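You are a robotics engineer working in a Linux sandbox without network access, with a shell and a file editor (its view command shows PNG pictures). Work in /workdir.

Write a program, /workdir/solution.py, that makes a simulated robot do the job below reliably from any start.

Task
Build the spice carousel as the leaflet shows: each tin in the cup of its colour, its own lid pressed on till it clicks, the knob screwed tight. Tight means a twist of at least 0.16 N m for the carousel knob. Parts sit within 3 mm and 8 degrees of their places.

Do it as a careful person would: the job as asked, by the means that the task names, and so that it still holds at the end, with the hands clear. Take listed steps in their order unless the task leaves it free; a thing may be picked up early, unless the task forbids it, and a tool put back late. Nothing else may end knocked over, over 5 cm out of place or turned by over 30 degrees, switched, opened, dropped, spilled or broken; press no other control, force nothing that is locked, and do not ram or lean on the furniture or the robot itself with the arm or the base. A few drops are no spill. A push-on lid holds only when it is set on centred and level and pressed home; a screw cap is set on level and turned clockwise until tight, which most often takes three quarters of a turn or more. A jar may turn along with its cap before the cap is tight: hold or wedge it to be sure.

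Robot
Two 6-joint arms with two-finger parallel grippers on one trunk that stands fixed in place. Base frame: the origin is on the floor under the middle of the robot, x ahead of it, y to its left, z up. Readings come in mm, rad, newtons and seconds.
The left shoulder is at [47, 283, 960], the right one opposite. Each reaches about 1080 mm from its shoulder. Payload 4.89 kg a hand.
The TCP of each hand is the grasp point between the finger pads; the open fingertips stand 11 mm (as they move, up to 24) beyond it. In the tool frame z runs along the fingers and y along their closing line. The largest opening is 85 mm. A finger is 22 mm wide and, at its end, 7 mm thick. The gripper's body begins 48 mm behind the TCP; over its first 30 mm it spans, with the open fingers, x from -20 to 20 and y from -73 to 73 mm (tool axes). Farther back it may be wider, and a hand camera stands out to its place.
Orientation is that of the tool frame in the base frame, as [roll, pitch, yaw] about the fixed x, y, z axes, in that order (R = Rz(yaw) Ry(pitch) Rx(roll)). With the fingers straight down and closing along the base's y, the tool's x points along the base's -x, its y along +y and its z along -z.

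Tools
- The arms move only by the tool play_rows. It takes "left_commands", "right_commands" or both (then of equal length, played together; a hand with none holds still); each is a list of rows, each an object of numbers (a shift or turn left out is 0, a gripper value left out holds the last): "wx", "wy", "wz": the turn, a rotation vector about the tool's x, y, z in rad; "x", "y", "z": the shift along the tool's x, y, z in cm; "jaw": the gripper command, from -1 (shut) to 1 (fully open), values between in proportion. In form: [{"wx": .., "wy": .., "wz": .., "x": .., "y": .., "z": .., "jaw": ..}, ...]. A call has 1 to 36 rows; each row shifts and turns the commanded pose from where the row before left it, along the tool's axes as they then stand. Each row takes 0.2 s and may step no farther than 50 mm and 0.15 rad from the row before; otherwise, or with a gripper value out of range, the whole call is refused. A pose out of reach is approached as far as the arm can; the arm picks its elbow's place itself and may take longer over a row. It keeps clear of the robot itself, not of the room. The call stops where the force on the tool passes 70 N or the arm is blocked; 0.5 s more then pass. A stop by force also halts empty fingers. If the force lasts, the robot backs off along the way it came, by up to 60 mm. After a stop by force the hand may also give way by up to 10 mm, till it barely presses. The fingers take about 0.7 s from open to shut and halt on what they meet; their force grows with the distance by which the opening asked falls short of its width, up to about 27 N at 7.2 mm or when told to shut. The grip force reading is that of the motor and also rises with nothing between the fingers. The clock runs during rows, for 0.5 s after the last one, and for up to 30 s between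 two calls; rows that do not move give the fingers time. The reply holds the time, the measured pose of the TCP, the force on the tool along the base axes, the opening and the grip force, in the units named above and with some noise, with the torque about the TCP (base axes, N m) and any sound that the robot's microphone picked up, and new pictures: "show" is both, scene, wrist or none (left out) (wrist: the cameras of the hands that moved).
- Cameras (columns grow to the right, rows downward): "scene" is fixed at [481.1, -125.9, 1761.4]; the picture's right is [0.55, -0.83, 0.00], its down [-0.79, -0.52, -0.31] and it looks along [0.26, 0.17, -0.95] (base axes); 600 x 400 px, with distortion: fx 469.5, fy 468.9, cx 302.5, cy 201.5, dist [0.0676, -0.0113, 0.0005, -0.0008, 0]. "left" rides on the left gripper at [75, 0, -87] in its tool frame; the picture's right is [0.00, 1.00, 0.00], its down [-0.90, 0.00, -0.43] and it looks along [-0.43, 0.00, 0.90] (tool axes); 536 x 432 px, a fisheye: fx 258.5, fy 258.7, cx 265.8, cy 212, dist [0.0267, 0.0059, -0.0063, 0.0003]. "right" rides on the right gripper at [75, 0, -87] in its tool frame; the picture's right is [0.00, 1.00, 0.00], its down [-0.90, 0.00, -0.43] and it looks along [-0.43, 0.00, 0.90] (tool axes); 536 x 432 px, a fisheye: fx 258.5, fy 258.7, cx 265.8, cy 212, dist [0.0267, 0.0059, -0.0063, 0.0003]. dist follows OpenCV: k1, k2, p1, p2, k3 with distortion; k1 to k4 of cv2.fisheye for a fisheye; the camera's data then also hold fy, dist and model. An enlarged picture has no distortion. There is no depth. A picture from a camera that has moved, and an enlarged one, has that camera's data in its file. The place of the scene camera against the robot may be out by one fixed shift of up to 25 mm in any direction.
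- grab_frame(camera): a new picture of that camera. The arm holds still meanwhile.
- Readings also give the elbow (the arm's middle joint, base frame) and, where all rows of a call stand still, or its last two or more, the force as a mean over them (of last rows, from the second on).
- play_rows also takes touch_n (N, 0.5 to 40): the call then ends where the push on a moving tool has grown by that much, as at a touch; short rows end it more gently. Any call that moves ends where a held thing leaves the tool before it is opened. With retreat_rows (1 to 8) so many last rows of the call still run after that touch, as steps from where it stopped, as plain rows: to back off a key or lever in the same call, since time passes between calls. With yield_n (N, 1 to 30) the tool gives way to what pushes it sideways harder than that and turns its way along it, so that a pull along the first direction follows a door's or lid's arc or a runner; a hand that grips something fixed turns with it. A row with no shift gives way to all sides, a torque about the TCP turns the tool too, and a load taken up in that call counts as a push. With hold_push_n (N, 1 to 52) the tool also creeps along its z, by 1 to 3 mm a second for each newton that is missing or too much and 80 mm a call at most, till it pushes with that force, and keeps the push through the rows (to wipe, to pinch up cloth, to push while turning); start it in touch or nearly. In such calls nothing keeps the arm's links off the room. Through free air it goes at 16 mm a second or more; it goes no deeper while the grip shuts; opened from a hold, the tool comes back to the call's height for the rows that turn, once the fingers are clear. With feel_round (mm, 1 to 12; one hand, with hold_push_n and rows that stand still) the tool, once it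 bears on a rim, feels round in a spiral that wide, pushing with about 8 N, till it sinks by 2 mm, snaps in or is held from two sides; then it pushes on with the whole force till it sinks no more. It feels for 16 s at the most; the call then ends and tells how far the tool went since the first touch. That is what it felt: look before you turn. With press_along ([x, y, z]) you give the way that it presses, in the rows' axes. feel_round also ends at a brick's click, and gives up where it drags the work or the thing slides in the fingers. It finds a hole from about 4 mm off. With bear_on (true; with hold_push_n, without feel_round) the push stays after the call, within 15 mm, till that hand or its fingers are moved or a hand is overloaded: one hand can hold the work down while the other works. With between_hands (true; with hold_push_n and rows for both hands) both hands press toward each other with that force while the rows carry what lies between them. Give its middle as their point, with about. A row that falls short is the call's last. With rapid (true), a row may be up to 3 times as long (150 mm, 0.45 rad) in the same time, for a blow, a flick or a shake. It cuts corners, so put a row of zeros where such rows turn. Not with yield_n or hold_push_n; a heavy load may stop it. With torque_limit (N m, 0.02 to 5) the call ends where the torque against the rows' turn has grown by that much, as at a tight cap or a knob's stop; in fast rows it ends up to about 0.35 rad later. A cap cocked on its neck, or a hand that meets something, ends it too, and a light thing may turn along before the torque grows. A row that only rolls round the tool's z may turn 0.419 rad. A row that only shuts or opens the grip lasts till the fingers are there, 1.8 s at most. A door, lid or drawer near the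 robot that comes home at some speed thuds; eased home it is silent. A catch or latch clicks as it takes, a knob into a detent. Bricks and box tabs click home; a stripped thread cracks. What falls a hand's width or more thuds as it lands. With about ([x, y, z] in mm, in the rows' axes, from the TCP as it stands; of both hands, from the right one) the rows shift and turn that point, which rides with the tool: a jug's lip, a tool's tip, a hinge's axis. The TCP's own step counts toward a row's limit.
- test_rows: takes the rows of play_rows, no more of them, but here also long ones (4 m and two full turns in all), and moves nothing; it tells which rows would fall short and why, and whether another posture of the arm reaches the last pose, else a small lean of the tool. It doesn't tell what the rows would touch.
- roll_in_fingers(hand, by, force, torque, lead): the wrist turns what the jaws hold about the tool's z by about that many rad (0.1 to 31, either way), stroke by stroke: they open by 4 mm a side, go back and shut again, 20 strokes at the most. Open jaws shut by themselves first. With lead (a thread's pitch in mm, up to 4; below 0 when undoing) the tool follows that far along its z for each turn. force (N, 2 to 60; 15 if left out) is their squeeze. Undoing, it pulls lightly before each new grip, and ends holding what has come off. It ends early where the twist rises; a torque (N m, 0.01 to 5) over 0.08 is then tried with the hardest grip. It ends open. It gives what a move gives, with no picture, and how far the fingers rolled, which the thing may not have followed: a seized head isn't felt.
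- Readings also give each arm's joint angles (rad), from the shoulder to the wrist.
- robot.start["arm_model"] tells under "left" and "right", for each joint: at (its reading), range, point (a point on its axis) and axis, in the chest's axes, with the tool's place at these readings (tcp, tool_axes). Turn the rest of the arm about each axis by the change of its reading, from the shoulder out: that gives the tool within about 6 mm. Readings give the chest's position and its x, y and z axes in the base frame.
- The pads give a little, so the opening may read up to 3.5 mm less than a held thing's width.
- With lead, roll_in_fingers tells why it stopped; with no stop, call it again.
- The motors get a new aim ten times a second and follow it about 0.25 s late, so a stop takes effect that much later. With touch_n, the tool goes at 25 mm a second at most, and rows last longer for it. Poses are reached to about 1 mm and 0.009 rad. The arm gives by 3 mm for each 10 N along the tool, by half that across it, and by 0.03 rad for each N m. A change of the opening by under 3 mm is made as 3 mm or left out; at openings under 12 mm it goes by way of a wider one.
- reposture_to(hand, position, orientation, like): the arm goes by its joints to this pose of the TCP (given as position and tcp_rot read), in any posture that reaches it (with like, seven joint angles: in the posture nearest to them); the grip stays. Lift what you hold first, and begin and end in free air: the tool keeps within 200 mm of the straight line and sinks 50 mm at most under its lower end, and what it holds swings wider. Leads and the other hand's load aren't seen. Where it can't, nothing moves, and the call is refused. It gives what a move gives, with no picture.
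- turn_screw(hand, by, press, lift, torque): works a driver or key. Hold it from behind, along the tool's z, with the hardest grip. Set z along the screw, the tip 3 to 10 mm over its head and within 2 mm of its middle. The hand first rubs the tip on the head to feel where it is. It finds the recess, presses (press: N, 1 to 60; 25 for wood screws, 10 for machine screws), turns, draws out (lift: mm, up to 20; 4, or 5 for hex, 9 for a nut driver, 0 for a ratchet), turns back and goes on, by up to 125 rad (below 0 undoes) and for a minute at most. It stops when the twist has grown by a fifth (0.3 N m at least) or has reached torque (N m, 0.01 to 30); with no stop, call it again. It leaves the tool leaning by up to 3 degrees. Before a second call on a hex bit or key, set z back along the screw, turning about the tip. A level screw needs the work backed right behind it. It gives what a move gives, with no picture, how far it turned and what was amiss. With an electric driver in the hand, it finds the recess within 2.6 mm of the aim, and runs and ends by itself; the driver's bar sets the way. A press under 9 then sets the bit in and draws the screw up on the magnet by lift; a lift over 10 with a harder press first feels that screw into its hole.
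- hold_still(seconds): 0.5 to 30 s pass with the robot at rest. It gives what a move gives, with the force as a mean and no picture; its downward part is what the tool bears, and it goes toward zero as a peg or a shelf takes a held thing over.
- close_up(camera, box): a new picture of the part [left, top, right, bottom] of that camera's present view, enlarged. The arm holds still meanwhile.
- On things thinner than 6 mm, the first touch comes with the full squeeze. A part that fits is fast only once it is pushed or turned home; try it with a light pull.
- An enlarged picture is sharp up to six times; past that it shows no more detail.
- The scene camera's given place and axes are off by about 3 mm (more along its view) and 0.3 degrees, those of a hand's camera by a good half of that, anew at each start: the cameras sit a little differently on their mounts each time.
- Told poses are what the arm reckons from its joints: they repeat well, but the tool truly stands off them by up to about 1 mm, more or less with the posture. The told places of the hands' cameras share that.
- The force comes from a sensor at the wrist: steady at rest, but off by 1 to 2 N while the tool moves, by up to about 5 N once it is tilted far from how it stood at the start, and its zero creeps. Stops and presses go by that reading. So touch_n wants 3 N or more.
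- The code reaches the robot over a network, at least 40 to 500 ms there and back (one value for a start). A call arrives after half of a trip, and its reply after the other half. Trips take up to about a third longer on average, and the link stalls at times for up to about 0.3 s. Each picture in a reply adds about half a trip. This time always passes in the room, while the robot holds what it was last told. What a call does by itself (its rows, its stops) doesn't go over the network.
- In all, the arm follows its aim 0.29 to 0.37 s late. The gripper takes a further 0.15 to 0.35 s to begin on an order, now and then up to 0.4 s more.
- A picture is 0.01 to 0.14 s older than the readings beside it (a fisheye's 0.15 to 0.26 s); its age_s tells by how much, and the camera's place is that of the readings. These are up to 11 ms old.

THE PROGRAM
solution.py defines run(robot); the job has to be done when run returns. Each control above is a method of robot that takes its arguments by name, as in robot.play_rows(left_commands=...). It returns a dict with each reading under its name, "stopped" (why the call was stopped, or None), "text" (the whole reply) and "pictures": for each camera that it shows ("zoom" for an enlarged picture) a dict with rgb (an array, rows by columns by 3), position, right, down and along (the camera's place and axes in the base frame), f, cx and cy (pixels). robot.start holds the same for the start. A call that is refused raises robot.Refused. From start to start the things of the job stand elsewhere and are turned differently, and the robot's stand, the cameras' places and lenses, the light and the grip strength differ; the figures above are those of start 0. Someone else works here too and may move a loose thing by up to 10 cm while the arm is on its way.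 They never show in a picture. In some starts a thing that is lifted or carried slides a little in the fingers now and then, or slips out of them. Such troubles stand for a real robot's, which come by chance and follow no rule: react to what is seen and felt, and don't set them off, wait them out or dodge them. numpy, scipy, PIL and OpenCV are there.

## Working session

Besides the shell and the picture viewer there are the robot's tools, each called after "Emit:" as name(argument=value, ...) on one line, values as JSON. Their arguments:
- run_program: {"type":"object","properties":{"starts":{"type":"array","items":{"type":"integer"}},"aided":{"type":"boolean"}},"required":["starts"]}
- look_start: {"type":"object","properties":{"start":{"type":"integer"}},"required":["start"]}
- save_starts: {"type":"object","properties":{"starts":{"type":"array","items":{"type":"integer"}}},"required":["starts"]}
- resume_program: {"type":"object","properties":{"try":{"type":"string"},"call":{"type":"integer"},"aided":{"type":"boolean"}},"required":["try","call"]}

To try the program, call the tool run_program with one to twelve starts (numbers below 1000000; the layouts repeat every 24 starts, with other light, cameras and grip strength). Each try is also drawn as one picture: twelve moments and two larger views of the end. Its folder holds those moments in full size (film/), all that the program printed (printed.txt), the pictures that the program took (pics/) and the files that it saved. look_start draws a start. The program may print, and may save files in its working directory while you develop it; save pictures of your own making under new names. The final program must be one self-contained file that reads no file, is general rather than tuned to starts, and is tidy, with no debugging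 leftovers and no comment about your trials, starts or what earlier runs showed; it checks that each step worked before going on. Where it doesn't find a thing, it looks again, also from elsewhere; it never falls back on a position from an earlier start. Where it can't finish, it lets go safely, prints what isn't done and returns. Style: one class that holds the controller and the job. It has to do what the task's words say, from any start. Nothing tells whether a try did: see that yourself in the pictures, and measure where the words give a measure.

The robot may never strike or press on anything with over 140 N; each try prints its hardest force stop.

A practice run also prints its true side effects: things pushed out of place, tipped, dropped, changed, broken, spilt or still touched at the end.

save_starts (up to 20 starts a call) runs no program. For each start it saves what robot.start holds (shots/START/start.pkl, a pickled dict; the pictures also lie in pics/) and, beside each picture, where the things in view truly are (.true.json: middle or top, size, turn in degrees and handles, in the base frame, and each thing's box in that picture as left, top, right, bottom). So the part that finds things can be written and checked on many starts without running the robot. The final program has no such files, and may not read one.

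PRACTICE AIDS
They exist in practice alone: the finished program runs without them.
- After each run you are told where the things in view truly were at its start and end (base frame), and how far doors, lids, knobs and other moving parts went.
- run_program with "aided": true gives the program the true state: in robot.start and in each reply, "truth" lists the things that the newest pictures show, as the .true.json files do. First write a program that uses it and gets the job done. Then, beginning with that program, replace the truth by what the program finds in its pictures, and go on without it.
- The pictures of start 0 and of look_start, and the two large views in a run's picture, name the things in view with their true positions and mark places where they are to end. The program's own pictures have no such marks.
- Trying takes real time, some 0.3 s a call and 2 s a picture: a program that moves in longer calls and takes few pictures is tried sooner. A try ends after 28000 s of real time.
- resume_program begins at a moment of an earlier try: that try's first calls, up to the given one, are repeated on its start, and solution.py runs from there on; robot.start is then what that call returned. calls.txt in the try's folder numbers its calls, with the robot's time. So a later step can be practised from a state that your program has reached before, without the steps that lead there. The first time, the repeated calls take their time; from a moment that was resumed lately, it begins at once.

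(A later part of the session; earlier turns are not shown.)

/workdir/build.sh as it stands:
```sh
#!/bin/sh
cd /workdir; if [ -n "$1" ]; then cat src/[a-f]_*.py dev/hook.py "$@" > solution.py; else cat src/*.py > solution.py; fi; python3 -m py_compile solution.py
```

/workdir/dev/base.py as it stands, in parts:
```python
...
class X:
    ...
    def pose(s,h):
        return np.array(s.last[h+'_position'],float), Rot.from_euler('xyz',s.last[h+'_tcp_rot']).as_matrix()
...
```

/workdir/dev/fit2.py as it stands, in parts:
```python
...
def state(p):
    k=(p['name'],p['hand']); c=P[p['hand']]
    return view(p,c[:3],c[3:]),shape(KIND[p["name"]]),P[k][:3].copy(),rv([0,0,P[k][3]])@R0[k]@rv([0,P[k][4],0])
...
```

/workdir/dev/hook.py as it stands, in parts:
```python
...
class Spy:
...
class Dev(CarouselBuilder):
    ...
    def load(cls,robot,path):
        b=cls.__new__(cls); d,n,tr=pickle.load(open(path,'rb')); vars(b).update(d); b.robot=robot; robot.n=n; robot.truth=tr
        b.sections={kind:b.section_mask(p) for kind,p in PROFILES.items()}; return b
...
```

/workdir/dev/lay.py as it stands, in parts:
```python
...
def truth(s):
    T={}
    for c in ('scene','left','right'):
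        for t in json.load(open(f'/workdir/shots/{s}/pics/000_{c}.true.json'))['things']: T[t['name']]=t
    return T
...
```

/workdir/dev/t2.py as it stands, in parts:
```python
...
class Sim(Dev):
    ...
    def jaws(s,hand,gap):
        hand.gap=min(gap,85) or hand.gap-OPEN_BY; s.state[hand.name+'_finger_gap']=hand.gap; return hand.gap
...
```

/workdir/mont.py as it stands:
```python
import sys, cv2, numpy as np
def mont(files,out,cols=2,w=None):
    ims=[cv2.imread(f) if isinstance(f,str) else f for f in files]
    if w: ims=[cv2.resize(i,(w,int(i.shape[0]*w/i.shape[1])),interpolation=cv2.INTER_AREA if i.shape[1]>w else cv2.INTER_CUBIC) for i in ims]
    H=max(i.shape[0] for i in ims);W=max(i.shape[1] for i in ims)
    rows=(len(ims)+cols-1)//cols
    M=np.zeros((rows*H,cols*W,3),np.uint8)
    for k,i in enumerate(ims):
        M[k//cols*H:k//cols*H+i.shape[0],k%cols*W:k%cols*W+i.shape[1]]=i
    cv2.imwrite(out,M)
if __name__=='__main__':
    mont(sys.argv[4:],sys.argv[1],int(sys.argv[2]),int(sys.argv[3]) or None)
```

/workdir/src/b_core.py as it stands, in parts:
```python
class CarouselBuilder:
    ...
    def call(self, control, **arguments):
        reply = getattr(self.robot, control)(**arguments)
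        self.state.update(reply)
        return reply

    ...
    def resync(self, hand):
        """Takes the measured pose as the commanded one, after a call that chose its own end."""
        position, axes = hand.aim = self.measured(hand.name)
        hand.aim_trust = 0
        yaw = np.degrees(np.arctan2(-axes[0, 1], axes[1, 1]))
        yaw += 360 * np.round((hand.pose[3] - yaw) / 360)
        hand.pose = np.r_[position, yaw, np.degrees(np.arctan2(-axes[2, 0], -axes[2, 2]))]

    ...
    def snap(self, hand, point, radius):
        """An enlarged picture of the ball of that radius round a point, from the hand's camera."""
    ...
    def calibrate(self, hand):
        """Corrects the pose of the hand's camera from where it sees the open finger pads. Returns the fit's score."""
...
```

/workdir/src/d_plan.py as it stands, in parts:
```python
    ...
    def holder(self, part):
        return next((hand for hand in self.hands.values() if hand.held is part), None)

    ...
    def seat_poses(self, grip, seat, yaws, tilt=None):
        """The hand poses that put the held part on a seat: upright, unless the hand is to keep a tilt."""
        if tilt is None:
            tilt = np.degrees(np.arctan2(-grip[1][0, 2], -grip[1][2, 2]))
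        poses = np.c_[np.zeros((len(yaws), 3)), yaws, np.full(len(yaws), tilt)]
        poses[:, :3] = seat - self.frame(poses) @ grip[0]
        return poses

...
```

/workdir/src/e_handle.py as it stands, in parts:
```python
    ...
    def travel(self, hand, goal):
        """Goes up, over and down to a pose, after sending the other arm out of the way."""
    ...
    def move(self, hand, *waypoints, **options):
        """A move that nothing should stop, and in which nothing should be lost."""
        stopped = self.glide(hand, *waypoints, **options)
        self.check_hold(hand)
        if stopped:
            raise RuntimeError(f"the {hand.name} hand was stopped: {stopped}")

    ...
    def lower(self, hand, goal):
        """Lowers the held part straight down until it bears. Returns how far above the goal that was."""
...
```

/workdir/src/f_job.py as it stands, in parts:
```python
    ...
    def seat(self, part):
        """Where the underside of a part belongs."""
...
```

```bash
cd /workdir && cat dev/x1.py; sed -n '/ck knob/,$p' runs/016_start0/log.txt | cut -c1-220 | tail -22; cat > dev/x1.py <<'E'
def run(robot):
    b=Dev.load(Spy(robot),'/workdir/runs/016_start0/ck_end.pkl'); b.state.update(robot.start)
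    knob=b.parts['knob']; h=b.holder(knob)
    goal=b.seat_poses(h.grip,b.seat(knob),[h.pose[3]])[0]
    print('goal',goal.round(1),'now',h.pose.round(1))
    print('short',b.lower(h,goal))
    for k in range(3):
        r=b.call('roll_in_fingers',hand=h.name,by=12.0,force=20,torque=0.22,lead=1.25)
        print(r['text'])
        if r['stopped']: break
    b.resync(h)
E
./build.sh dev/x1.py
```

```text
def run(robot):
    b=Dev.load(Spy(robot),'/workdir/runs/013_start8/ck_herb_deck.pkl'); b.state.update(robot.start); h=b.hands['right']; h.pose[3]=-30; b.resync(h)
    p=b.parts['herb deck']; p.pos=np.array([895.3,-218.1,752]); h.held=p; h.gap=25.3; b.note_grip(h)
    def look(tag):
        b.check_hold(h); g=h.grip[0].copy(); q=b.sight_in_hand(h); t=b.robot.truth['herb deck']
        print(tag,b.state['time_s'],'gap',b.state['right_finger_gap'],b.state['right_grasp_force'],'grip',h.grip[0].round(1),'tilt',np.degrees(np.arctan2(-h.grip[1][0,2],-h.grip[1][2,2])).round(1),round(q.score,2),'true',t['centre'],t['tilt'])
    try:
        goal=np.array([743,-135,957,-20,40.])
        route=b.route(h,h.pose,goal,b.swept_points(h.gap,p,h.grip),b.obstacles(h)); print(route.round(0).tolist())
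        for w in route[[0,2,4,-1]]:
            b.move(h,w,step=45); look('way')
        for i in range(2):
            b.move(h,*route[::-1],step=45); look('back'); b.move(h,*route,step=45); look('again')
    except RuntimeError as e: print(e,b.state['time_s'])
  fit 281 knob (held) d=[-0.7 -0.8  1. ] rot=[-0.1 -0.  -0.1] sc=0.81 n=119 mid=[ 644.5 -141.3  843.7] true=[645.0, -142.0, 842.0] tilt=1
  #282 515.5 play r n=2  p=[637.9, -147.2, 868.3] F=[0.2, -1.4, -0.7] T=[0.13, -0.1, -0.04] gap=31.5  | 
  #283 519.3 play r n=15 {'touch_n': 7.0} p=[638.1, -147.2, 802.0] F=[0.7, -1.5, -0.2] T=[0.09, -0.01, 0.01] gap=31.5  | 
  #284 521.2 play r n=6 {'touch_n': 5.0} p=[638.0, -147.0, 799.5] F=[0.8, -1.6, 0.2] T=[0.12, -0.02, 0.02] gap=31.5 stopped in row 6 (right hand): TOUCH | 
  #285 522.6 play r n=1  p=[638.0, -147.0, 799.4] F=[0.6, -1.4, -0.2] T=[0.12, -0.05, 0.0] gap=48.3  | 
  #286 524.0 play r n=3  p=[637.9, -146.9, 843.5] F=[0.9, -2.0, -0.6] T=[0.2, -0.05, 0.05] gap=48.3  | 
  fit 287 knob d=[0.2 0.4 1.5] rot=[0. 0. 0.] sc=0.81 n=155 mid=[ 646.  -140.4  773.5] true=[647.0, -141.0, 772.0] tilt=0
  plan knob ('right', [646, -140, 805, 30, 0], [773, 34, 942, 30, 0], 0.9) 0.0
  #288 525.8 play r n=1  p=[637.9, -146.9, 843.4] F=[0.7, -1.8, -0.7] T=[0.19, -0.08, 0.02] gap=56.5  | 
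  #289 528.8 play r n=11  p=[646.4, -140.1, 841.5] F=[-0.2, -0.2, 0.2] T=[0.0, -0.02, -0.01] gap=56.5  | 
  fit 290 knob d=[0.7 0.3 0.4] rot=[0. 0. 0.] sc=0.85 n=144 mid=[ 646.7 -140.1  772.4] true=[647.0, -141.0, 772.0] tilt=0
  #291 530.5 play r n=2  p=[646.5, -140.1, 841.5] F=[-0.2, 0.0, 0.4] T=[-0.02, -0.02, 0.0] gap=56.5  | 
  #292 533.1 play r n=9 {'touch_n': 7.0} p=[646.4, -140.4, 806.0] F=[-0.5, -0.1, 0.7] T=[0.0, -0.06, 0.01] gap=56.5  | 
  #293 535.2 play r n=1  p=[646.6, -140.3, 805.1] F=[-0.3, 0.1, 0.7] T=[-0.02, -0.03, 0.01] gap=31.3  | 
  #294 536.6 play r n=3  p=[646.4, -140.3, 817.4] F=[-0.2, -0.1, -0.6] T=[0.0, -0.02, -0.02] gap=31.3  | 
  #295 540.2 play r n=14  p=[796.7, -7.4, 987.9] F=[-0.4, -0.6, 0.1] T=[0.07, -0.07, -0.01] gap=31.3  | 
  fit 296 spice deck d=[-1.2 -0.1  0.5] rot=[0.  0.  3.3] sc=0.84 n=533 mid=[772.1  34.  862.5] true=[772.0, 33.0, 862.0] tilt=0
  fit 297 knob (held) d=[-0.3  0.2  0.8] rot=[-0. -0. -0.] sc=0.74 n=120 mid=[796.6  -6.8 955.6] true=[797.0, -8.0, 955.0] tilt=1
  #298 542.9 play r n=5  p=[772.4, 33.1, 963.4] F=[-0.4, -0.2, 0.1] T=[0.02, -0.04, -0.01] gap=31.3  | 
  fit 299 knob (held) d=[-0.4  0.4  0.1] rot=[-0. -0.  0.] sc=0.75 n=126 mid=[771.8  33.7 931.2] true=[773.0, 32.0, 930.0] tilt=0
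  #300 545.0 play r n=4  p=[772.3, 33.2, 963.5] F=[-0.2, 0.0, 0.2] T=[-0.01, -0.03, -0.01] gap=31.3  | 
== ck end call 300
```

Emit:
resume_program(try="016_start0", call=300, aided=true)

```text
start 0: the program ran to its end; ended at 696 s after 4 calls; force stops 0; side effects: none; picture: runs/017_start0/film.png
truly, at the start (base frame, mm): carousel foot middle [836.0, 12.0, 816.0], turned -63.0 degrees; thrust washer middle [767.0, -80.0, 744.0], turned 124.0 degrees; spacer tube middle [587.0, -71.0, 765.0], turned -125.0 degrees; herb deck middle [864.0, -204.0, 755.0], turned -139.0 degrees; thyme tin middle [782.0, 363.0, 764.0], turned -147.0 degrees; sage tin middle [625.0, 6.0, 766.0], turned -45.0 degrees; basil tin middle [681.0, -73.0, 766.0], turned -126.0 degrees; spice deck middle [867.0, 238.0, 755.0], turned -70.0 degrees; chili tin middle [721.0, 154.0, 764.0], turned 87.0 degrees; annatto tin middle [676.0, 403.0, 764.0], turned 84.0 degrees; mustard tin middle [696.0, -203.0, 766.0], turned 144.0 degrees; green tin lid middle [645.0, 126.0, 746.0], turned -141.0 degrees; red tin lid middle [654.0, 289.0, 746.0], turned -61.0 degrees; orange tin lid middle [585.0, 172.0, 746.0], turned -133.0 degrees; carousel knob middle [628.0, -140.0, 754.0], turned -107.0 degrees; thumb nut middle [665.0, 490.0, 751.0], turned -91.0 degrees
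truly, at the end (base frame, mm): carousel foot middle [773.0, 33.0, 816.0], turned -63.0 degrees; thrust washer middle [773.0, 32.0, 762.0], turned 153.0 degrees; spacer tube middle [773.0, 32.0, 822.0], turned -125.0 degrees; herb deck middle [773.0, 33.0, 782.0], turned -99.0 degrees; thyme tin middle [732.0, 40.0, 797.0], turned -147.0 degrees; sage tin middle [789.0, -7.0, 799.0], turned -45.0 degrees; basil tin middle [800.0, 66.0, 799.0], turned -126.0 degrees; spice deck middle [772.0, 33.0, 862.0], turned -96.0 degrees; chili tin middle [747.0, -1.0, 877.0], turned 109.0 degrees; annatto tin middle [813.0, 29.0, 877.0], turned 86.0 degrees; mustard tin middle [755.0, 72.0, 879.0], turned 147.0 degrees; green tin lid middle [732.0, 39.0, 820.0], turned -143.0 degrees; red tin lid middle [747.0, -1.0, 899.0], turned -60.0 degrees; orange tin lid middle [813.0, 29.0, 899.0], turned -134.0 degrees; carousel knob middle [773.0, 33.0, 910.0], turned -42.0 degrees; leaflet middle [1081.0, 18.0, 873.0], turned -91.0 degrees
.310e+01  9.632e+02  3.000e+01 -2.000e-01]
short 9.512720693199071
time_s: 591.0
left_position: [469.7, 399.5, 1033.2]
left_tcp_rot: [3.14, 0.002, 3.14]
left_force: [-0.8, -0.5, 0.2]
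left_mean force: [-0.76, -0.62, 0.2]
left_wrist_torque: [0.06, -0.15, -0.01]
left_finger_gap: 63.2
left_grasp_force: 0.0
left_joint angles: [-0.281, -0.216, 0.0, 2.046, 1.833, 1.573, -0.283]
left_elbow: [-26.0, 388.0, 1374.8]
right_position: [772.6, 33.4, 948.9]
right_tcp_rot: [3.138, 0.003, 1.094]
right_force: [-0.2, 0.2, 0.4]
right_mean force: [-0.12, 0.06, 0.14]
right_wrist_torque: [-0.04, -0.03, -0.02]
right_finger_gap: 47.2
right_grasp_force: 0.0
right_joint angles: [0.408, 0.937, 0.0, 0.686, 1.623, 1.576, 2.456]
right_elbow: [372.0, -277.0, 1211.1]
chest position: [-0.2, 0.1, 960.0]
chest axes: [[1.0, 0.0, 0.0], [0.0, 1.0, 0.0], [0.0, 0.0, 1.0]]
fingers rolled: 12.008
strokes: 5
time_s: 643.9
left_position: [469.7, 399.5, 1033.2]
left_tcp_rot: [3.14, 0.002, 3.14]
left_force: [-1.0, -0.6, 0.3]
left_mean force: [-0.93, -0.45, 0.29]
left_wrist_torque: [0.08, -0.16, -0.01]
left_finger_gap: 63.2
left_grasp_force: 0.1
left_joint angles: [-0.281, -0.216, 0.0, 2.046, 1.833, 1.573, -0.283]
left_elbow: [-26.0, 388.0, 1374.8]
right_position: [772.7, 33.8, 947.1]
right_tcp_rot: [-3.136, -0.005, 1.667]
right_force: [-0.3, 0.0, 0.4]
right_mean force: [-0.16, -0.05, 0.28]
right_wrist_torque: [-0.02, -0.04, -0.02]
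right_finger_gap: 46.0
right_grasp_force: 0.1
right_joint angles: [0.405, 0.941, 0.0, 0.684, 1.621, 1.564, 1.88]
right_elbow: [372.9, -278.1, 1211.1]
chest position: [-0.2, 0.1, 960.0]
chest axes: [[1.0, 0.0, 0.0], [0.0, 1.0, 0.0], [0.0, 0.0, 1.0]]
fingers rolled: 12.008
strokes: 5
time_s: 696.4
left_position: [469.7, 399.5, 1033.3]
left_tcp_rot: [3.14, 0.002, 3.14]
left_force: [-0.6, -0.5, 0.1]
left_mean force: [-0.73, -0.54, 0.32]
left_wrist_torque: [0.04, -0.11, 0.0]
left_finger_gap: 63.2
left_grasp_force: 0.1
left_joint angles: [-0.281, -0.216, 0.0, 2.046, 1.833, 1.573, -0.283]
left_elbow: [-26.0, 388.0, 1374.8]
right_position: [772.0, 34.1, 945.1]
right_tcp_rot: [3.135, -0.014, 2.234]
right_force: [-0.2, -0.3, 0.4]
right_mean force: [-0.44, -0.28, 0.4]
right_wrist_torque: [0.02, -0.03, -0.03]
right_finger_gap: 46.0
right_grasp_force: 0.1
right_joint angles: [0.403, 0.934, 0.0, 0.703, 1.639, 1.555, 1.312]
right_elbow: [371.1, -279.0, 1213.0]
chest position: [-0.2, 0.1, 960.0]
chest axes: [[1.0, 0.0, 0.0], [0.0, 1.0, 0.0], [0.0, 0.0, 1.0]]
fingers rolled: 12.008
strokes: 5
```

```bash
cd /workdir && tail -5 runs/017_start0/calls.txt | cut -c1-200; cat > dev/x1.py <<'E'
def short(r): return ' | '.join(l for l in r['text'].split('\n') if not l.startswith(('left_','chest','right_joint','right_elbow','truth')))
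def run(robot):
    b=Dev.load(Spy(robot),'/workdir/runs/016_start0/ck_end.pkl'); b.state.update(robot.start)
    knob=b.parts['knob']; h=b.holder(knob); b.resync(h)
    for k in range(3):
        r=b.call('roll_in_fingers',hand=h.name,by=6.0,force=20,torque=0.22,lead=1.5)
        print(short(r))
        if r['stopped']: break
    b.resync(h); h.held=None; h.gap=46
    b.move(h,h.pose+[0,0,40,0,0]); v=b.snap(h,b.seat(knob)+[0,0,30],60); cv2.imwrite('k.png',v.rgb[...,::-1])
    print({k:(t['centre'],t['yaw']) for k,t in b.robot.truth.items() if k in('foot','knob','spice deck','herb deck')})
E
./build.sh dev/x1.py
```

```text
300 545.0 s play_rows
301 546.9 s play_rows
302 591.0 s roll_in_fingers
303 643.9 s roll_in_fingers
304 696.4 s roll_in_fingers
```

Emit:
resume_program(try="017_start0", call=304, aided=true)

```text
start 0: the program ran to its end; ended at 731 s after 3 calls; force stops 0; side effects: none; picture: runs/018_start0/film.png
truly, at the start (base frame, mm): carousel foot middle [836.0, 12.0, 816.0], turned -63.0 degrees; thrust washer middle [767.0, -80.0, 744.0], turned 124.0 degrees; spacer tube middle [587.0, -71.0, 765.0], turned -125.0 degrees; herb deck middle [864.0, -204.0, 755.0], turned -139.0 degrees; thyme tin middle [782.0, 363.0, 764.0], turned -147.0 degrees; sage tin middle [625.0, 6.0, 766.0], turned -45.0 degrees; basil tin middle [681.0, -73.0, 766.0], turned -126.0 degrees; spice deck middle [867.0, 238.0, 755.0], turned -70.0 degrees; chili tin middle [721.0, 154.0, 764.0], turned 87.0 degrees; annatto tin middle [676.0, 403.0, 764.0], turned 84.0 degrees; mustard tin middle [696.0, -203.0, 766.0], turned 144.0 degrees; green tin lid middle [645.0, 126.0, 746.0], turned -141.0 degrees; red tin lid middle [654.0,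 289.0, 746.0], turned -61.0 degrees; orange tin lid middle [585.0, 172.0, 746.0], turned -133.0 degrees; carousel knob middle [628.0, -140.0, 754.0], turned -107.0 degrees; thumb nut middle [665.0, 490.0, 751.0], turned -91.0 degrees
truly, at the end (base frame, mm): carousel foot middle [773.0, 33.0, 816.0], turned -82.0 degrees; herb deck middle [774.0, 33.0, 782.0], turned -116.0 degrees; thyme tin middle [737.0, 51.0, 797.0], turned -164.0 degrees; sage tin middle [777.0, -10.0, 799.0], turned -62.0 degrees; spice deck middle [773.0, 33.0, 862.0], turned -113.0 degrees; chili tin middle [739.0, 8.0, 877.0], turned 92.0 degrees; annatto tin middle [811.0, 17.0, 877.0], turned 69.0 degrees; mustard tin middle [768.0, 75.0, 879.0], turned 130.0 degrees; green tin lid middle [736.0, 51.0, 820.0], turned -160.0 degrees; red tin lid middle [739.0, 8.0, 899.0], turned -77.0 degrees; orange tin lid middle [811.0, 17.0, 899.0], turned -151.0 degrees; carousel knob middle [773.0, 33.0, 910.0], turned -154.0 degrees; leaflet middle [1081.0, 18.0, 873.0], turned -91.0 degrees; thumb nut middle [665.0, 490.0, 751.0], turned -91.0 degrees; lock cap middle [666.0, 570.0, 748.0], turned -91.0 degrees; lock cap middle [667.0, 630.0, 748.0], turned -91.0 degrees
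time_s: 729.5 | right_position: [772.8, 32.8, 944.9] | right_tcp_rot: [3.129, 0.009, -2.656] | right_force: [-0.2, -0.1, 0.3] | right_mean force: [-0.15, -0.16, 0.27] | right_wrist_torque: [0.0, -0.05, -0.01] | right_finger_gap: 46.4 | right_grasp_force: 0.1 | fingers rolled: 1.449 | strokes: 4 | stopped: the twist at the wrist rose to the torque asked for
{'foot': ([773.0, 33.0, 816.0], -82.0), 'herb deck': ([774.0, 33.0, 782.0], -116.0), 'spice deck': ([773.0, 33.0, 862.0], -113.0), 'knob': ([773.0, 33.0, 910.0], -154.0)}
```

```bash
cd /workdir && cat > dev/x1.py <<'E'
def run(robot):
    b=Dev.load(Spy(robot),'/workdir/runs/016_start0/ck_end.pkl'); b.state.update(robot.start)
    knob=b.parts['knob']; h=b.holder(knob); b.resync(h); h.held=None
    def st(tag):
        v=b.snap(h,b.seat(knob)+[0,0,0],90); T=b.robot.truth
        print(tag,'yaw',round(np.degrees(b.state['right_tcp_rot'][2]),1),'z',b.state['right_position'][2],'F',b.state['right_force'][2],'T',b.state['right_wrist_torque'][2],'gap',b.state['right_finger_gap'],'foot',T['foot']['yaw'],'knob',T['knob']['yaw'],T['knob']['centre'][2],[l for l in b.state['text'].split('\n') if l.startswith(('heard','stopped'))])
        return v
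    cv2.imwrite('k0.png',st('open').rgb[...,::-1])
    b.jaws(h,0); st('shut')
    for k in range(5):
        b.call('play_rows',right_commands=[{'wz':0.02}]*3); st('free')
    for push in (8,12):
      for k in range(5):
        b.call('play_rows',right_commands=[{}]*3+[{'wz':0.02}]*3,hold_push_n=push,bear_on=True); st(f'push{push}')
    b.jaws(h,48)
E
./build.sh dev/x1.py
```

```text
(no output)
```

Emit:
resume_program(try="018_start0", call=305, aided=true)

```text
start 0: the program ran to its end; ended at 767 s after 34 calls; force stops 0; side effects: none; picture: runs/019_start0/film.png
truly, at the start (base frame, mm): carousel foot middle [836.0, 12.0, 816.0], turned -63.0 degrees; thrust washer middle [767.0, -80.0, 744.0], turned 124.0 degrees; spacer tube middle [587.0, -71.0, 765.0], turned -125.0 degrees; herb deck middle [864.0, -204.0, 755.0], turned -139.0 degrees; thyme tin middle [782.0, 363.0, 764.0], turned -147.0 degrees; sage tin middle [625.0, 6.0, 766.0], turned -45.0 degrees; basil tin middle [681.0, -73.0, 766.0], turned -126.0 degrees; spice deck middle [867.0, 238.0, 755.0], turned -70.0 degrees; chili tin middle [721.0, 154.0, 764.0], turned 87.0 degrees; annatto tin middle [676.0, 403.0, 764.0], turned 84.0 degrees; mustard tin middle [696.0, -203.0, 766.0], turned 144.0 degrees; green tin lid middle [645.0, 126.0, 746.0], turned -141.0 degrees; red tin lid middle [654.0, 289.0, 746.0], turned -61.0 degrees; orange tin lid middle [585.0, 172.0, 746.0], turned -133.0 degrees; carousel knob middle [628.0, -140.0, 754.0], turned -107.0 degrees; thumb nut middle [665.0, 490.0, 751.0], turned -91.0 degrees
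truly, at the end (base frame, mm): carousel foot middle [773.0, 33.0, 816.0], turned -97.0 degrees; herb deck middle [773.0, 33.0, 782.0], turned -131.0 degrees; thyme tin middle [742.0, 60.0, 797.0], turned -179.0 degrees; sage tin middle [765.0, -9.0, 799.0], turned -77.0 degrees; spice deck middle [773.0, 34.0, 862.0], turned -128.0 degrees; chili tin middle [733.0, 18.0, 877.0], turned 77.0 degrees; annatto tin middle [805.0, 8.0, 877.0], turned 55.0 degrees; mustard tin middle [779.0, 75.0, 879.0], turned 115.0 degrees; green tin lid middle [742.0, 60.0, 820.0], turned -175.0 degrees; red tin lid middle [733.0, 18.0, 899.0], turned -91.0 degrees; orange tin lid middle [805.0, 8.0, 899.0], turned -165.0 degrees; carousel knob middle [773.0, 33.0, 910.0], turned -172.0 degrees; leaflet middle [1081.0, 18.0, 873.0], turned -91.0 degrees; thumb nut middle [665.0, 490.0, 751.0], turned -91.0 degrees; lock cap middle [666.0, 570.0, 748.0], turned -91.0 degrees; lock cap middle [667.0, 630.0, 748.0], turned -91.0 degrees
open yaw -152.2 z 944.7 F 0.3 T -0.01 gap 46.4 foot -82.0 knob -154.0 910.0 ['stopped: the twist at the wrist rose to the torque asked for']
shut yaw -152.3 z 944.9 F 0.6 T -0.02 gap 31.9 foot -82.0 knob -154.0 910.0 []
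free yaw -155.4 z 944.8 F 0.3 T 0.38 gap 31.9 foot -82.0 knob -157.0 910.0 []
free yaw -158.5 z 944.8 F 0.1 T 0.37 gap 31.9 foot -85.0 knob -160.0 910.0 []
free yaw -162.2 z 944.8 F 0.6 T 0.21 gap 31.9 foot -88.0 knob -163.0 910.0 []
free yaw -165.4 z 944.8 F 0.5 T 0.23 gap 31.9 foot -91.0 knob -166.0 910.0 []
free yaw -168.9 z 944.8 F 0.3 T 0.26 gap 31.9 foot -94.0 knob -170.0 910.0 []
push8 yaw -172.0 z 944.5 F 7.3 T 0.42 gap 31.9 foot -94.0 knob -170.0 910.0 []
push8 yaw -175.7 z 944.1 F 7.1 T 0.35 gap 31.5 foot -95.0 knob -170.0 910.0 []
push8 yaw -179.4 z 943.9 F 7.4 T 0.22 gap 31.5 foot -95.0 knob -170.0 910.0 []
push8 yaw 177.6 z 944.0 F 7.1 T 0.51 gap 31.3 foot -95.0 knob -170.0 910.0 []
push8 yaw 174.0 z 943.8 F 7.3 T 0.57 gap 31.5 foot -96.0 knob -171.0 910.0 []
push12 yaw 170.7 z 943.6 F 10.1 T 0.54 gap 31.5 foot -96.0 knob -172.0 910.0 []
push12 yaw 167.2 z 943.2 F 11.3 T 0.45 gap 31.9 foot -96.0 knob -172.0 910.0 []
push12 yaw 163.8 z 942.9 F 10.7 T 0.39 gap 31.9 foot -96.0 knob -172.0 910.0 []
push12 yaw 160.2 z 942.5 F 12.3 T 0.34 gap 31.5 foot -96.0 knob -172.0 910.0 []
push12 yaw 156.5 z 942.2 F 12.2 T 0.36 gap 31.5 foot -97.0 knob -172.0 910.0 []
```

```bash
cd /workdir
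cat dev/lay.py; cat dev/v3.py; python3 - <<'E'
import pickle,numpy as np
d=pickle.load(open('/workdir/runs/007_start0/survey.pkl','rb'))
print(type(d),len(d))
for v in d if isinstance(d,list) else d.items():
    try: print({k:(getattr(x,'shape',x) if k!='origin' else x) for k,x in vars(v).items() if k in('rgb','f','origin')})
    except Exception as e: print(type(v), len(v), [type(x) for x in v])
s=pickle.load(open('/workdir/shots/0/start.pkl','rb')); print(s.keys()); print(s['arm_model']['right']['range']); print({k:v for k,v in s['pictures']['scene'].items() if k!='rgb'}); print({k:v for k,v in s['pictures']['left'].items() if k!='rgb'})
E
```

```text
import json, numpy as np
def truth(s):
    T={}
    for c in ('scene','left','right'):
        for t in json.load(open(f'/workdir/shots/{s}/pics/000_{c}.true.json'))['things']: T[t['name']]=t
    return T
if __name__=='__main__':
  for s in range(12):
    T=truth(s); f=np.array(T['carousel foot']['centre'][:2])
    o={n:(np.array(t['centre'][:2]),t['size'][0]/2 if 'knob' not in n else 33) for n,t in T.items() if 'foot' not in n}
    res=[]
    for D in (850,870,890,910):
        best=None
        for x in range(600,930,5):
            for y in range(-120,121,5):
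                d=np.hypot(x-60,420+abs(y))
                if d>D: continue
                bl=[n for n,(c,r) in o.items() if np.hypot(*(c-[x,y]))<r+(75 if 'washer' not in n else 66)]
                k=(len(bl),np.hypot(*(f-[x,y])))
                if best is None or k<best[0]: best=(k,x,y,bl)
        res.append(f'{D}:{best[1]},{best[2]} n={best[0][0]}')
    print(s,f,res,'knob yaw',T['carousel knob']['yaw'],'decks',T['herb deck']['yaw'],T['spice deck']['yaw'])
import sys; sys.path[:0]=['dev','.']
from fit0 import *
from mont import mont
pics=pickle.load(open('runs/005_start0/pics.pkl','rb')); B=pickle.load(open('dev/ba.pkl','rb'))
ims=[]
for i in (0,29):
    p=pics[i]; c=B[p['hand']]; v=view(p,c[:3],c[3:]); O,R=p['tcp']; im=(255*(p['rgb'][:,:,::-1]/255.)**.6).astype(np.uint8); s=4
    im=cv2.resize(im,None,fx=s,fy=s,interpolation=cv2.INTER_CUBIC); g=p['gap']/2
    for sg in(-1,1):
        K=[(x,sg*y,z) for x in(-11,11) for y in (g,g+7.5) for z in(11,-26.5)]
        for a in K:
            for b in K:
                if (np.array(a)!=b).sum()==1:
                    for t in np.linspace(0,1,12):
                        u=(proj(v,O+R@(np.array(a)*t+np.array(b)*(1-t)))+.5)*s-.5; cv2.circle(im,tuple(np.round(u).astype(int)),1,(0,255,255),-1)
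    ims+=[im[600:1400,130:700],im[600:1400,1480:2050]]
mont(ims,'pics/m2.png',4,440)
<class 'dict'> 2
<class 'tuple'> 2 [<class 'str'>, <class 'list'>]
<class 'tuple'> 2 [<class 'str'>, <class 'dict'>]
dict_keys(['stopped', 'text', 'time_s', 'left_position', 'left_tcp_rot', 'left_force', 'left_wrist_torque', 'left_finger_gap', 'left_grasp_force', 'left_joint angles', 'left_elbow', 'right_position', 'right_tcp_rot', 'right_force', 'right_wrist_torque', 'right_finger_gap', 'right_grasp_force', 'right_joint angles', 'right_elbow', 'chest position', 'chest axes', 'pictures', 'arm_model'])
[[-2.96706, 2.96706], [-1.65806, 1.95477], [0.0, 0.0], [0.03491, 2.86234], [-1.15192, 4.76475], [-2.96706, 2.96706], [-3.05433, 3.05433]]
{'position': array([ 481.1, -125.9, 1761.4]), 'right': array([ 0.5506, -0.8348,  0.    ]), 'down': array([-0.7941, -0.5237, -0.3084]), 'along': array([ 0.2574,  0.1698, -0.9513]), 'f': 469.5, 'cx': 302.5, 'cy': 201.5, 'fy': 468.9, 'dist': array([ 0.0676, -0.0113,  0.0005, -0.0008,  0.    ]), 'model': 'radial', 'age_s': 0.05}
{'position': array([ 429.1,  245.4, 1118.2]), 'right': array([0.0017, 1.    , 0.    ]), 'down': array([ 0.9029, -0.0016,  0.4299]), 'along': array([ 4.299e-01, -7.000e-04, -9.029e-01]), 'f': 258.5, 'cx': 265.8, 'cy': 212.0, 'fy': 258.7, 'dist': array([ 0.0267,  0.0059, -0.0063,  0.0003]), 'model': 'fisheye', 'age_s': 0.213}
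```

View /workdir/runs/018_start0/film.png

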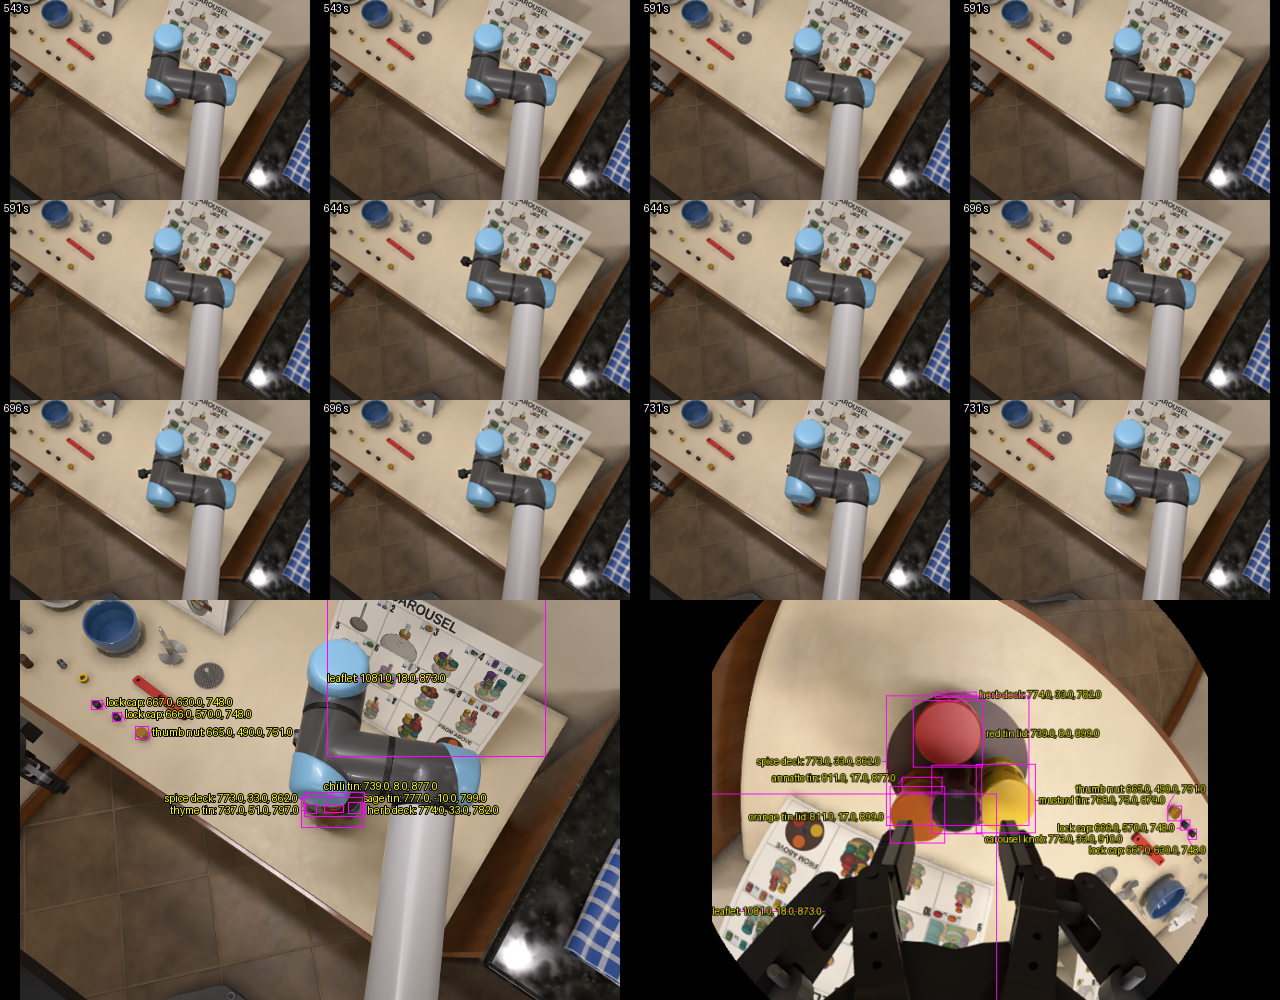

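```bash
cd /workdir && cat mont.py; python3 - <<'E'
import pickle,numpy as np,sys
sys.path.insert(0,'/workdir')
from mont import mont
d=pickle.load(open('/workdir/runs/007_start0/survey.pkl','rb'))
print(d.keys()); 
k=list(d); V=d[k[0]]; print(len(V), type(V[0]))
for v in V:
    v=v if isinstance(v,dict) else vars(v); print({k:(getattr(x,'shape',None) if k=='rgb' else np.round(x,1)) for k,x in v.items() if k in('rgb','f','origin')})
ims=[(v['rgb'] if isinstance(v,dict) else v.rgb)[...,::-1] for v in V]
d=pickle.load(open('/workdir/runs/007_start5/survey.pkl','rb')); V=d[k[0]]
ims+=[(v['rgb'] if isinstance(v,dict) else v.rgb)[...,::-1] for v in V]
mont(ims,'pics/m1.png',4,400)
E
```

```text
import sys, cv2, numpy as np
def mont(files,out,cols=2,w=None):
    ims=[cv2.imread(f) if isinstance(f,str) else f for f in files]
    if w: ims=[cv2.resize(i,(w,int(i.shape[0]*w/i.shape[1])),interpolation=cv2.INTER_AREA if i.shape[1]>w else cv2.INTER_CUBIC) for i in ims]
    H=max(i.shape[0] for i in ims);W=max(i.shape[1] for i in ims)
    rows=(len(ims)+cols-1)//cols
    M=np.zeros((rows*H,cols*W,3),np.uint8)
    for k,i in enumerate(ims):
        M[k//cols*H:k//cols*H+i.shape[0],k%cols*W:k%cols*W+i.shape[1]]=i
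    cv2.imwrite(out,M)
if __name__=='__main__':
    mont(sys.argv[4:],sys.argv[1],int(sys.argv[2]),int(sys.argv[3]) or None)
dict_keys(['views', 'cal'])
6 <class 'types.SimpleNamespace'>
{'rgb': (536, 536, 3), 'f': np.float64(361.1), 'origin': array([ 712.5, -199.3, 1141. ])}
{'rgb': (536, 536, 3), 'f': np.float64(476.5), 'origin': array([ 712.6, -199.3, 1141. ])}
{'rgb': (536, 536, 3), 'f': np.float64(359.3), 'origin': array([ 711.1,  362.8, 1143.8])}
{'rgb': (536, 536, 3), 'f': np.float64(475.6), 'origin': array([ 711.1,  362.8, 1143.8])}
{'rgb': (536, 536, 3), 'f': np.float64(360.9), 'origin': array([ 711.4,   83. , 1143.6])}
{'rgb': (536, 536, 3), 'f': np.float64(473.4), 'origin': array([ 711.4,   83. , 1143.7])}
```

View /workdir/pics/m1.png

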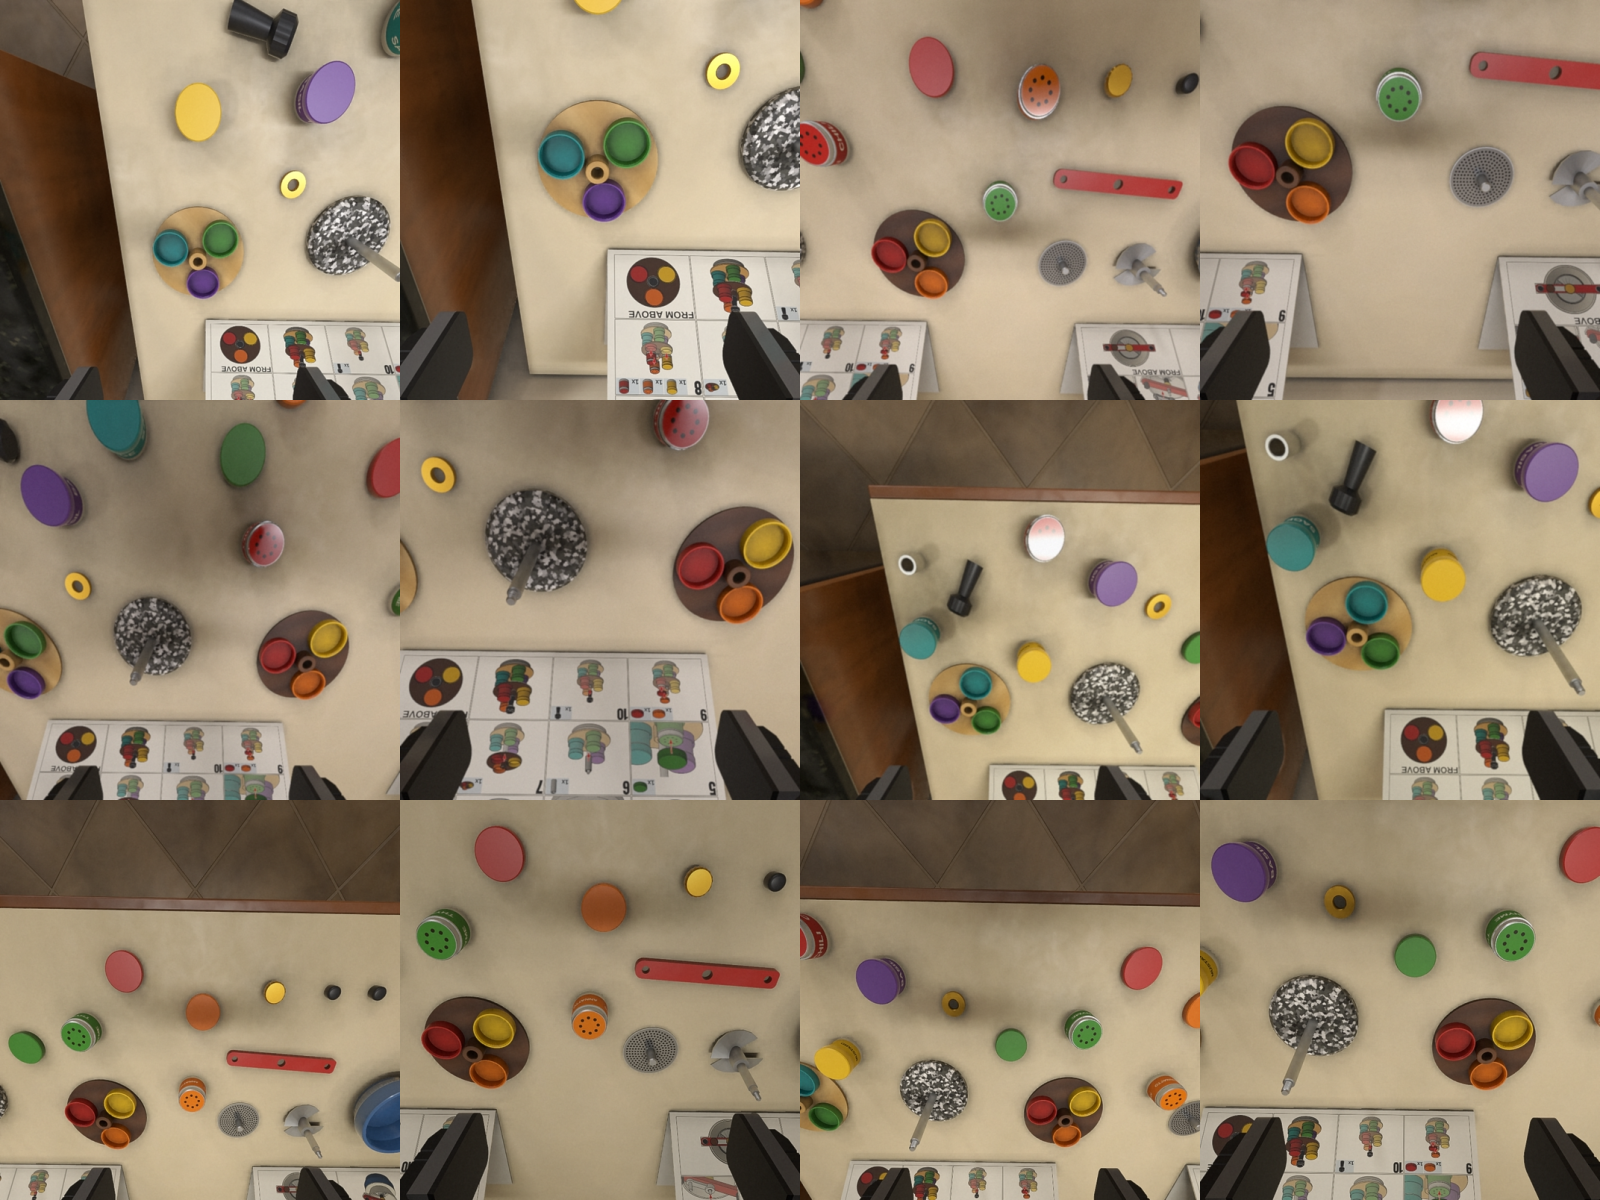

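```bash
cd /workdir && cat > dev/s1.py <<'E'
def run(robot):
    b=Dev(Spy(robot)); b.table=800.; b.active=b.hands['left']
    views=[]; cal=[]
    for shift in (0,1):
      st=[(k,y) for k,y in enumerate(np.arange(-350,530,125.))]
      for k,y in (st if shift==0 else st[::-1]):
        h=b.hands['right' if y<0 else 'left']; far=(k+shift)%2
        pose=np.array([(675,800)[far],y,1070,0,(0,12)[far]],float)
        try: b.travel(h,pose)
        except RuntimeError as e: print(pose,e); continue
        if shift==0 and k in(0,3): cal.append(round(b.calibrate(h),2))
        v=b.snap(h,np.array([(690,880)[far],y,740.]),275); v.hand=h.name; views.append(v)
    pickle.dump(dict(views=views,truth=b.robot.truth),open('survey.pkl','wb')); print(cal)
E
./build.sh dev/s1.py
```

```text
(no output)
```

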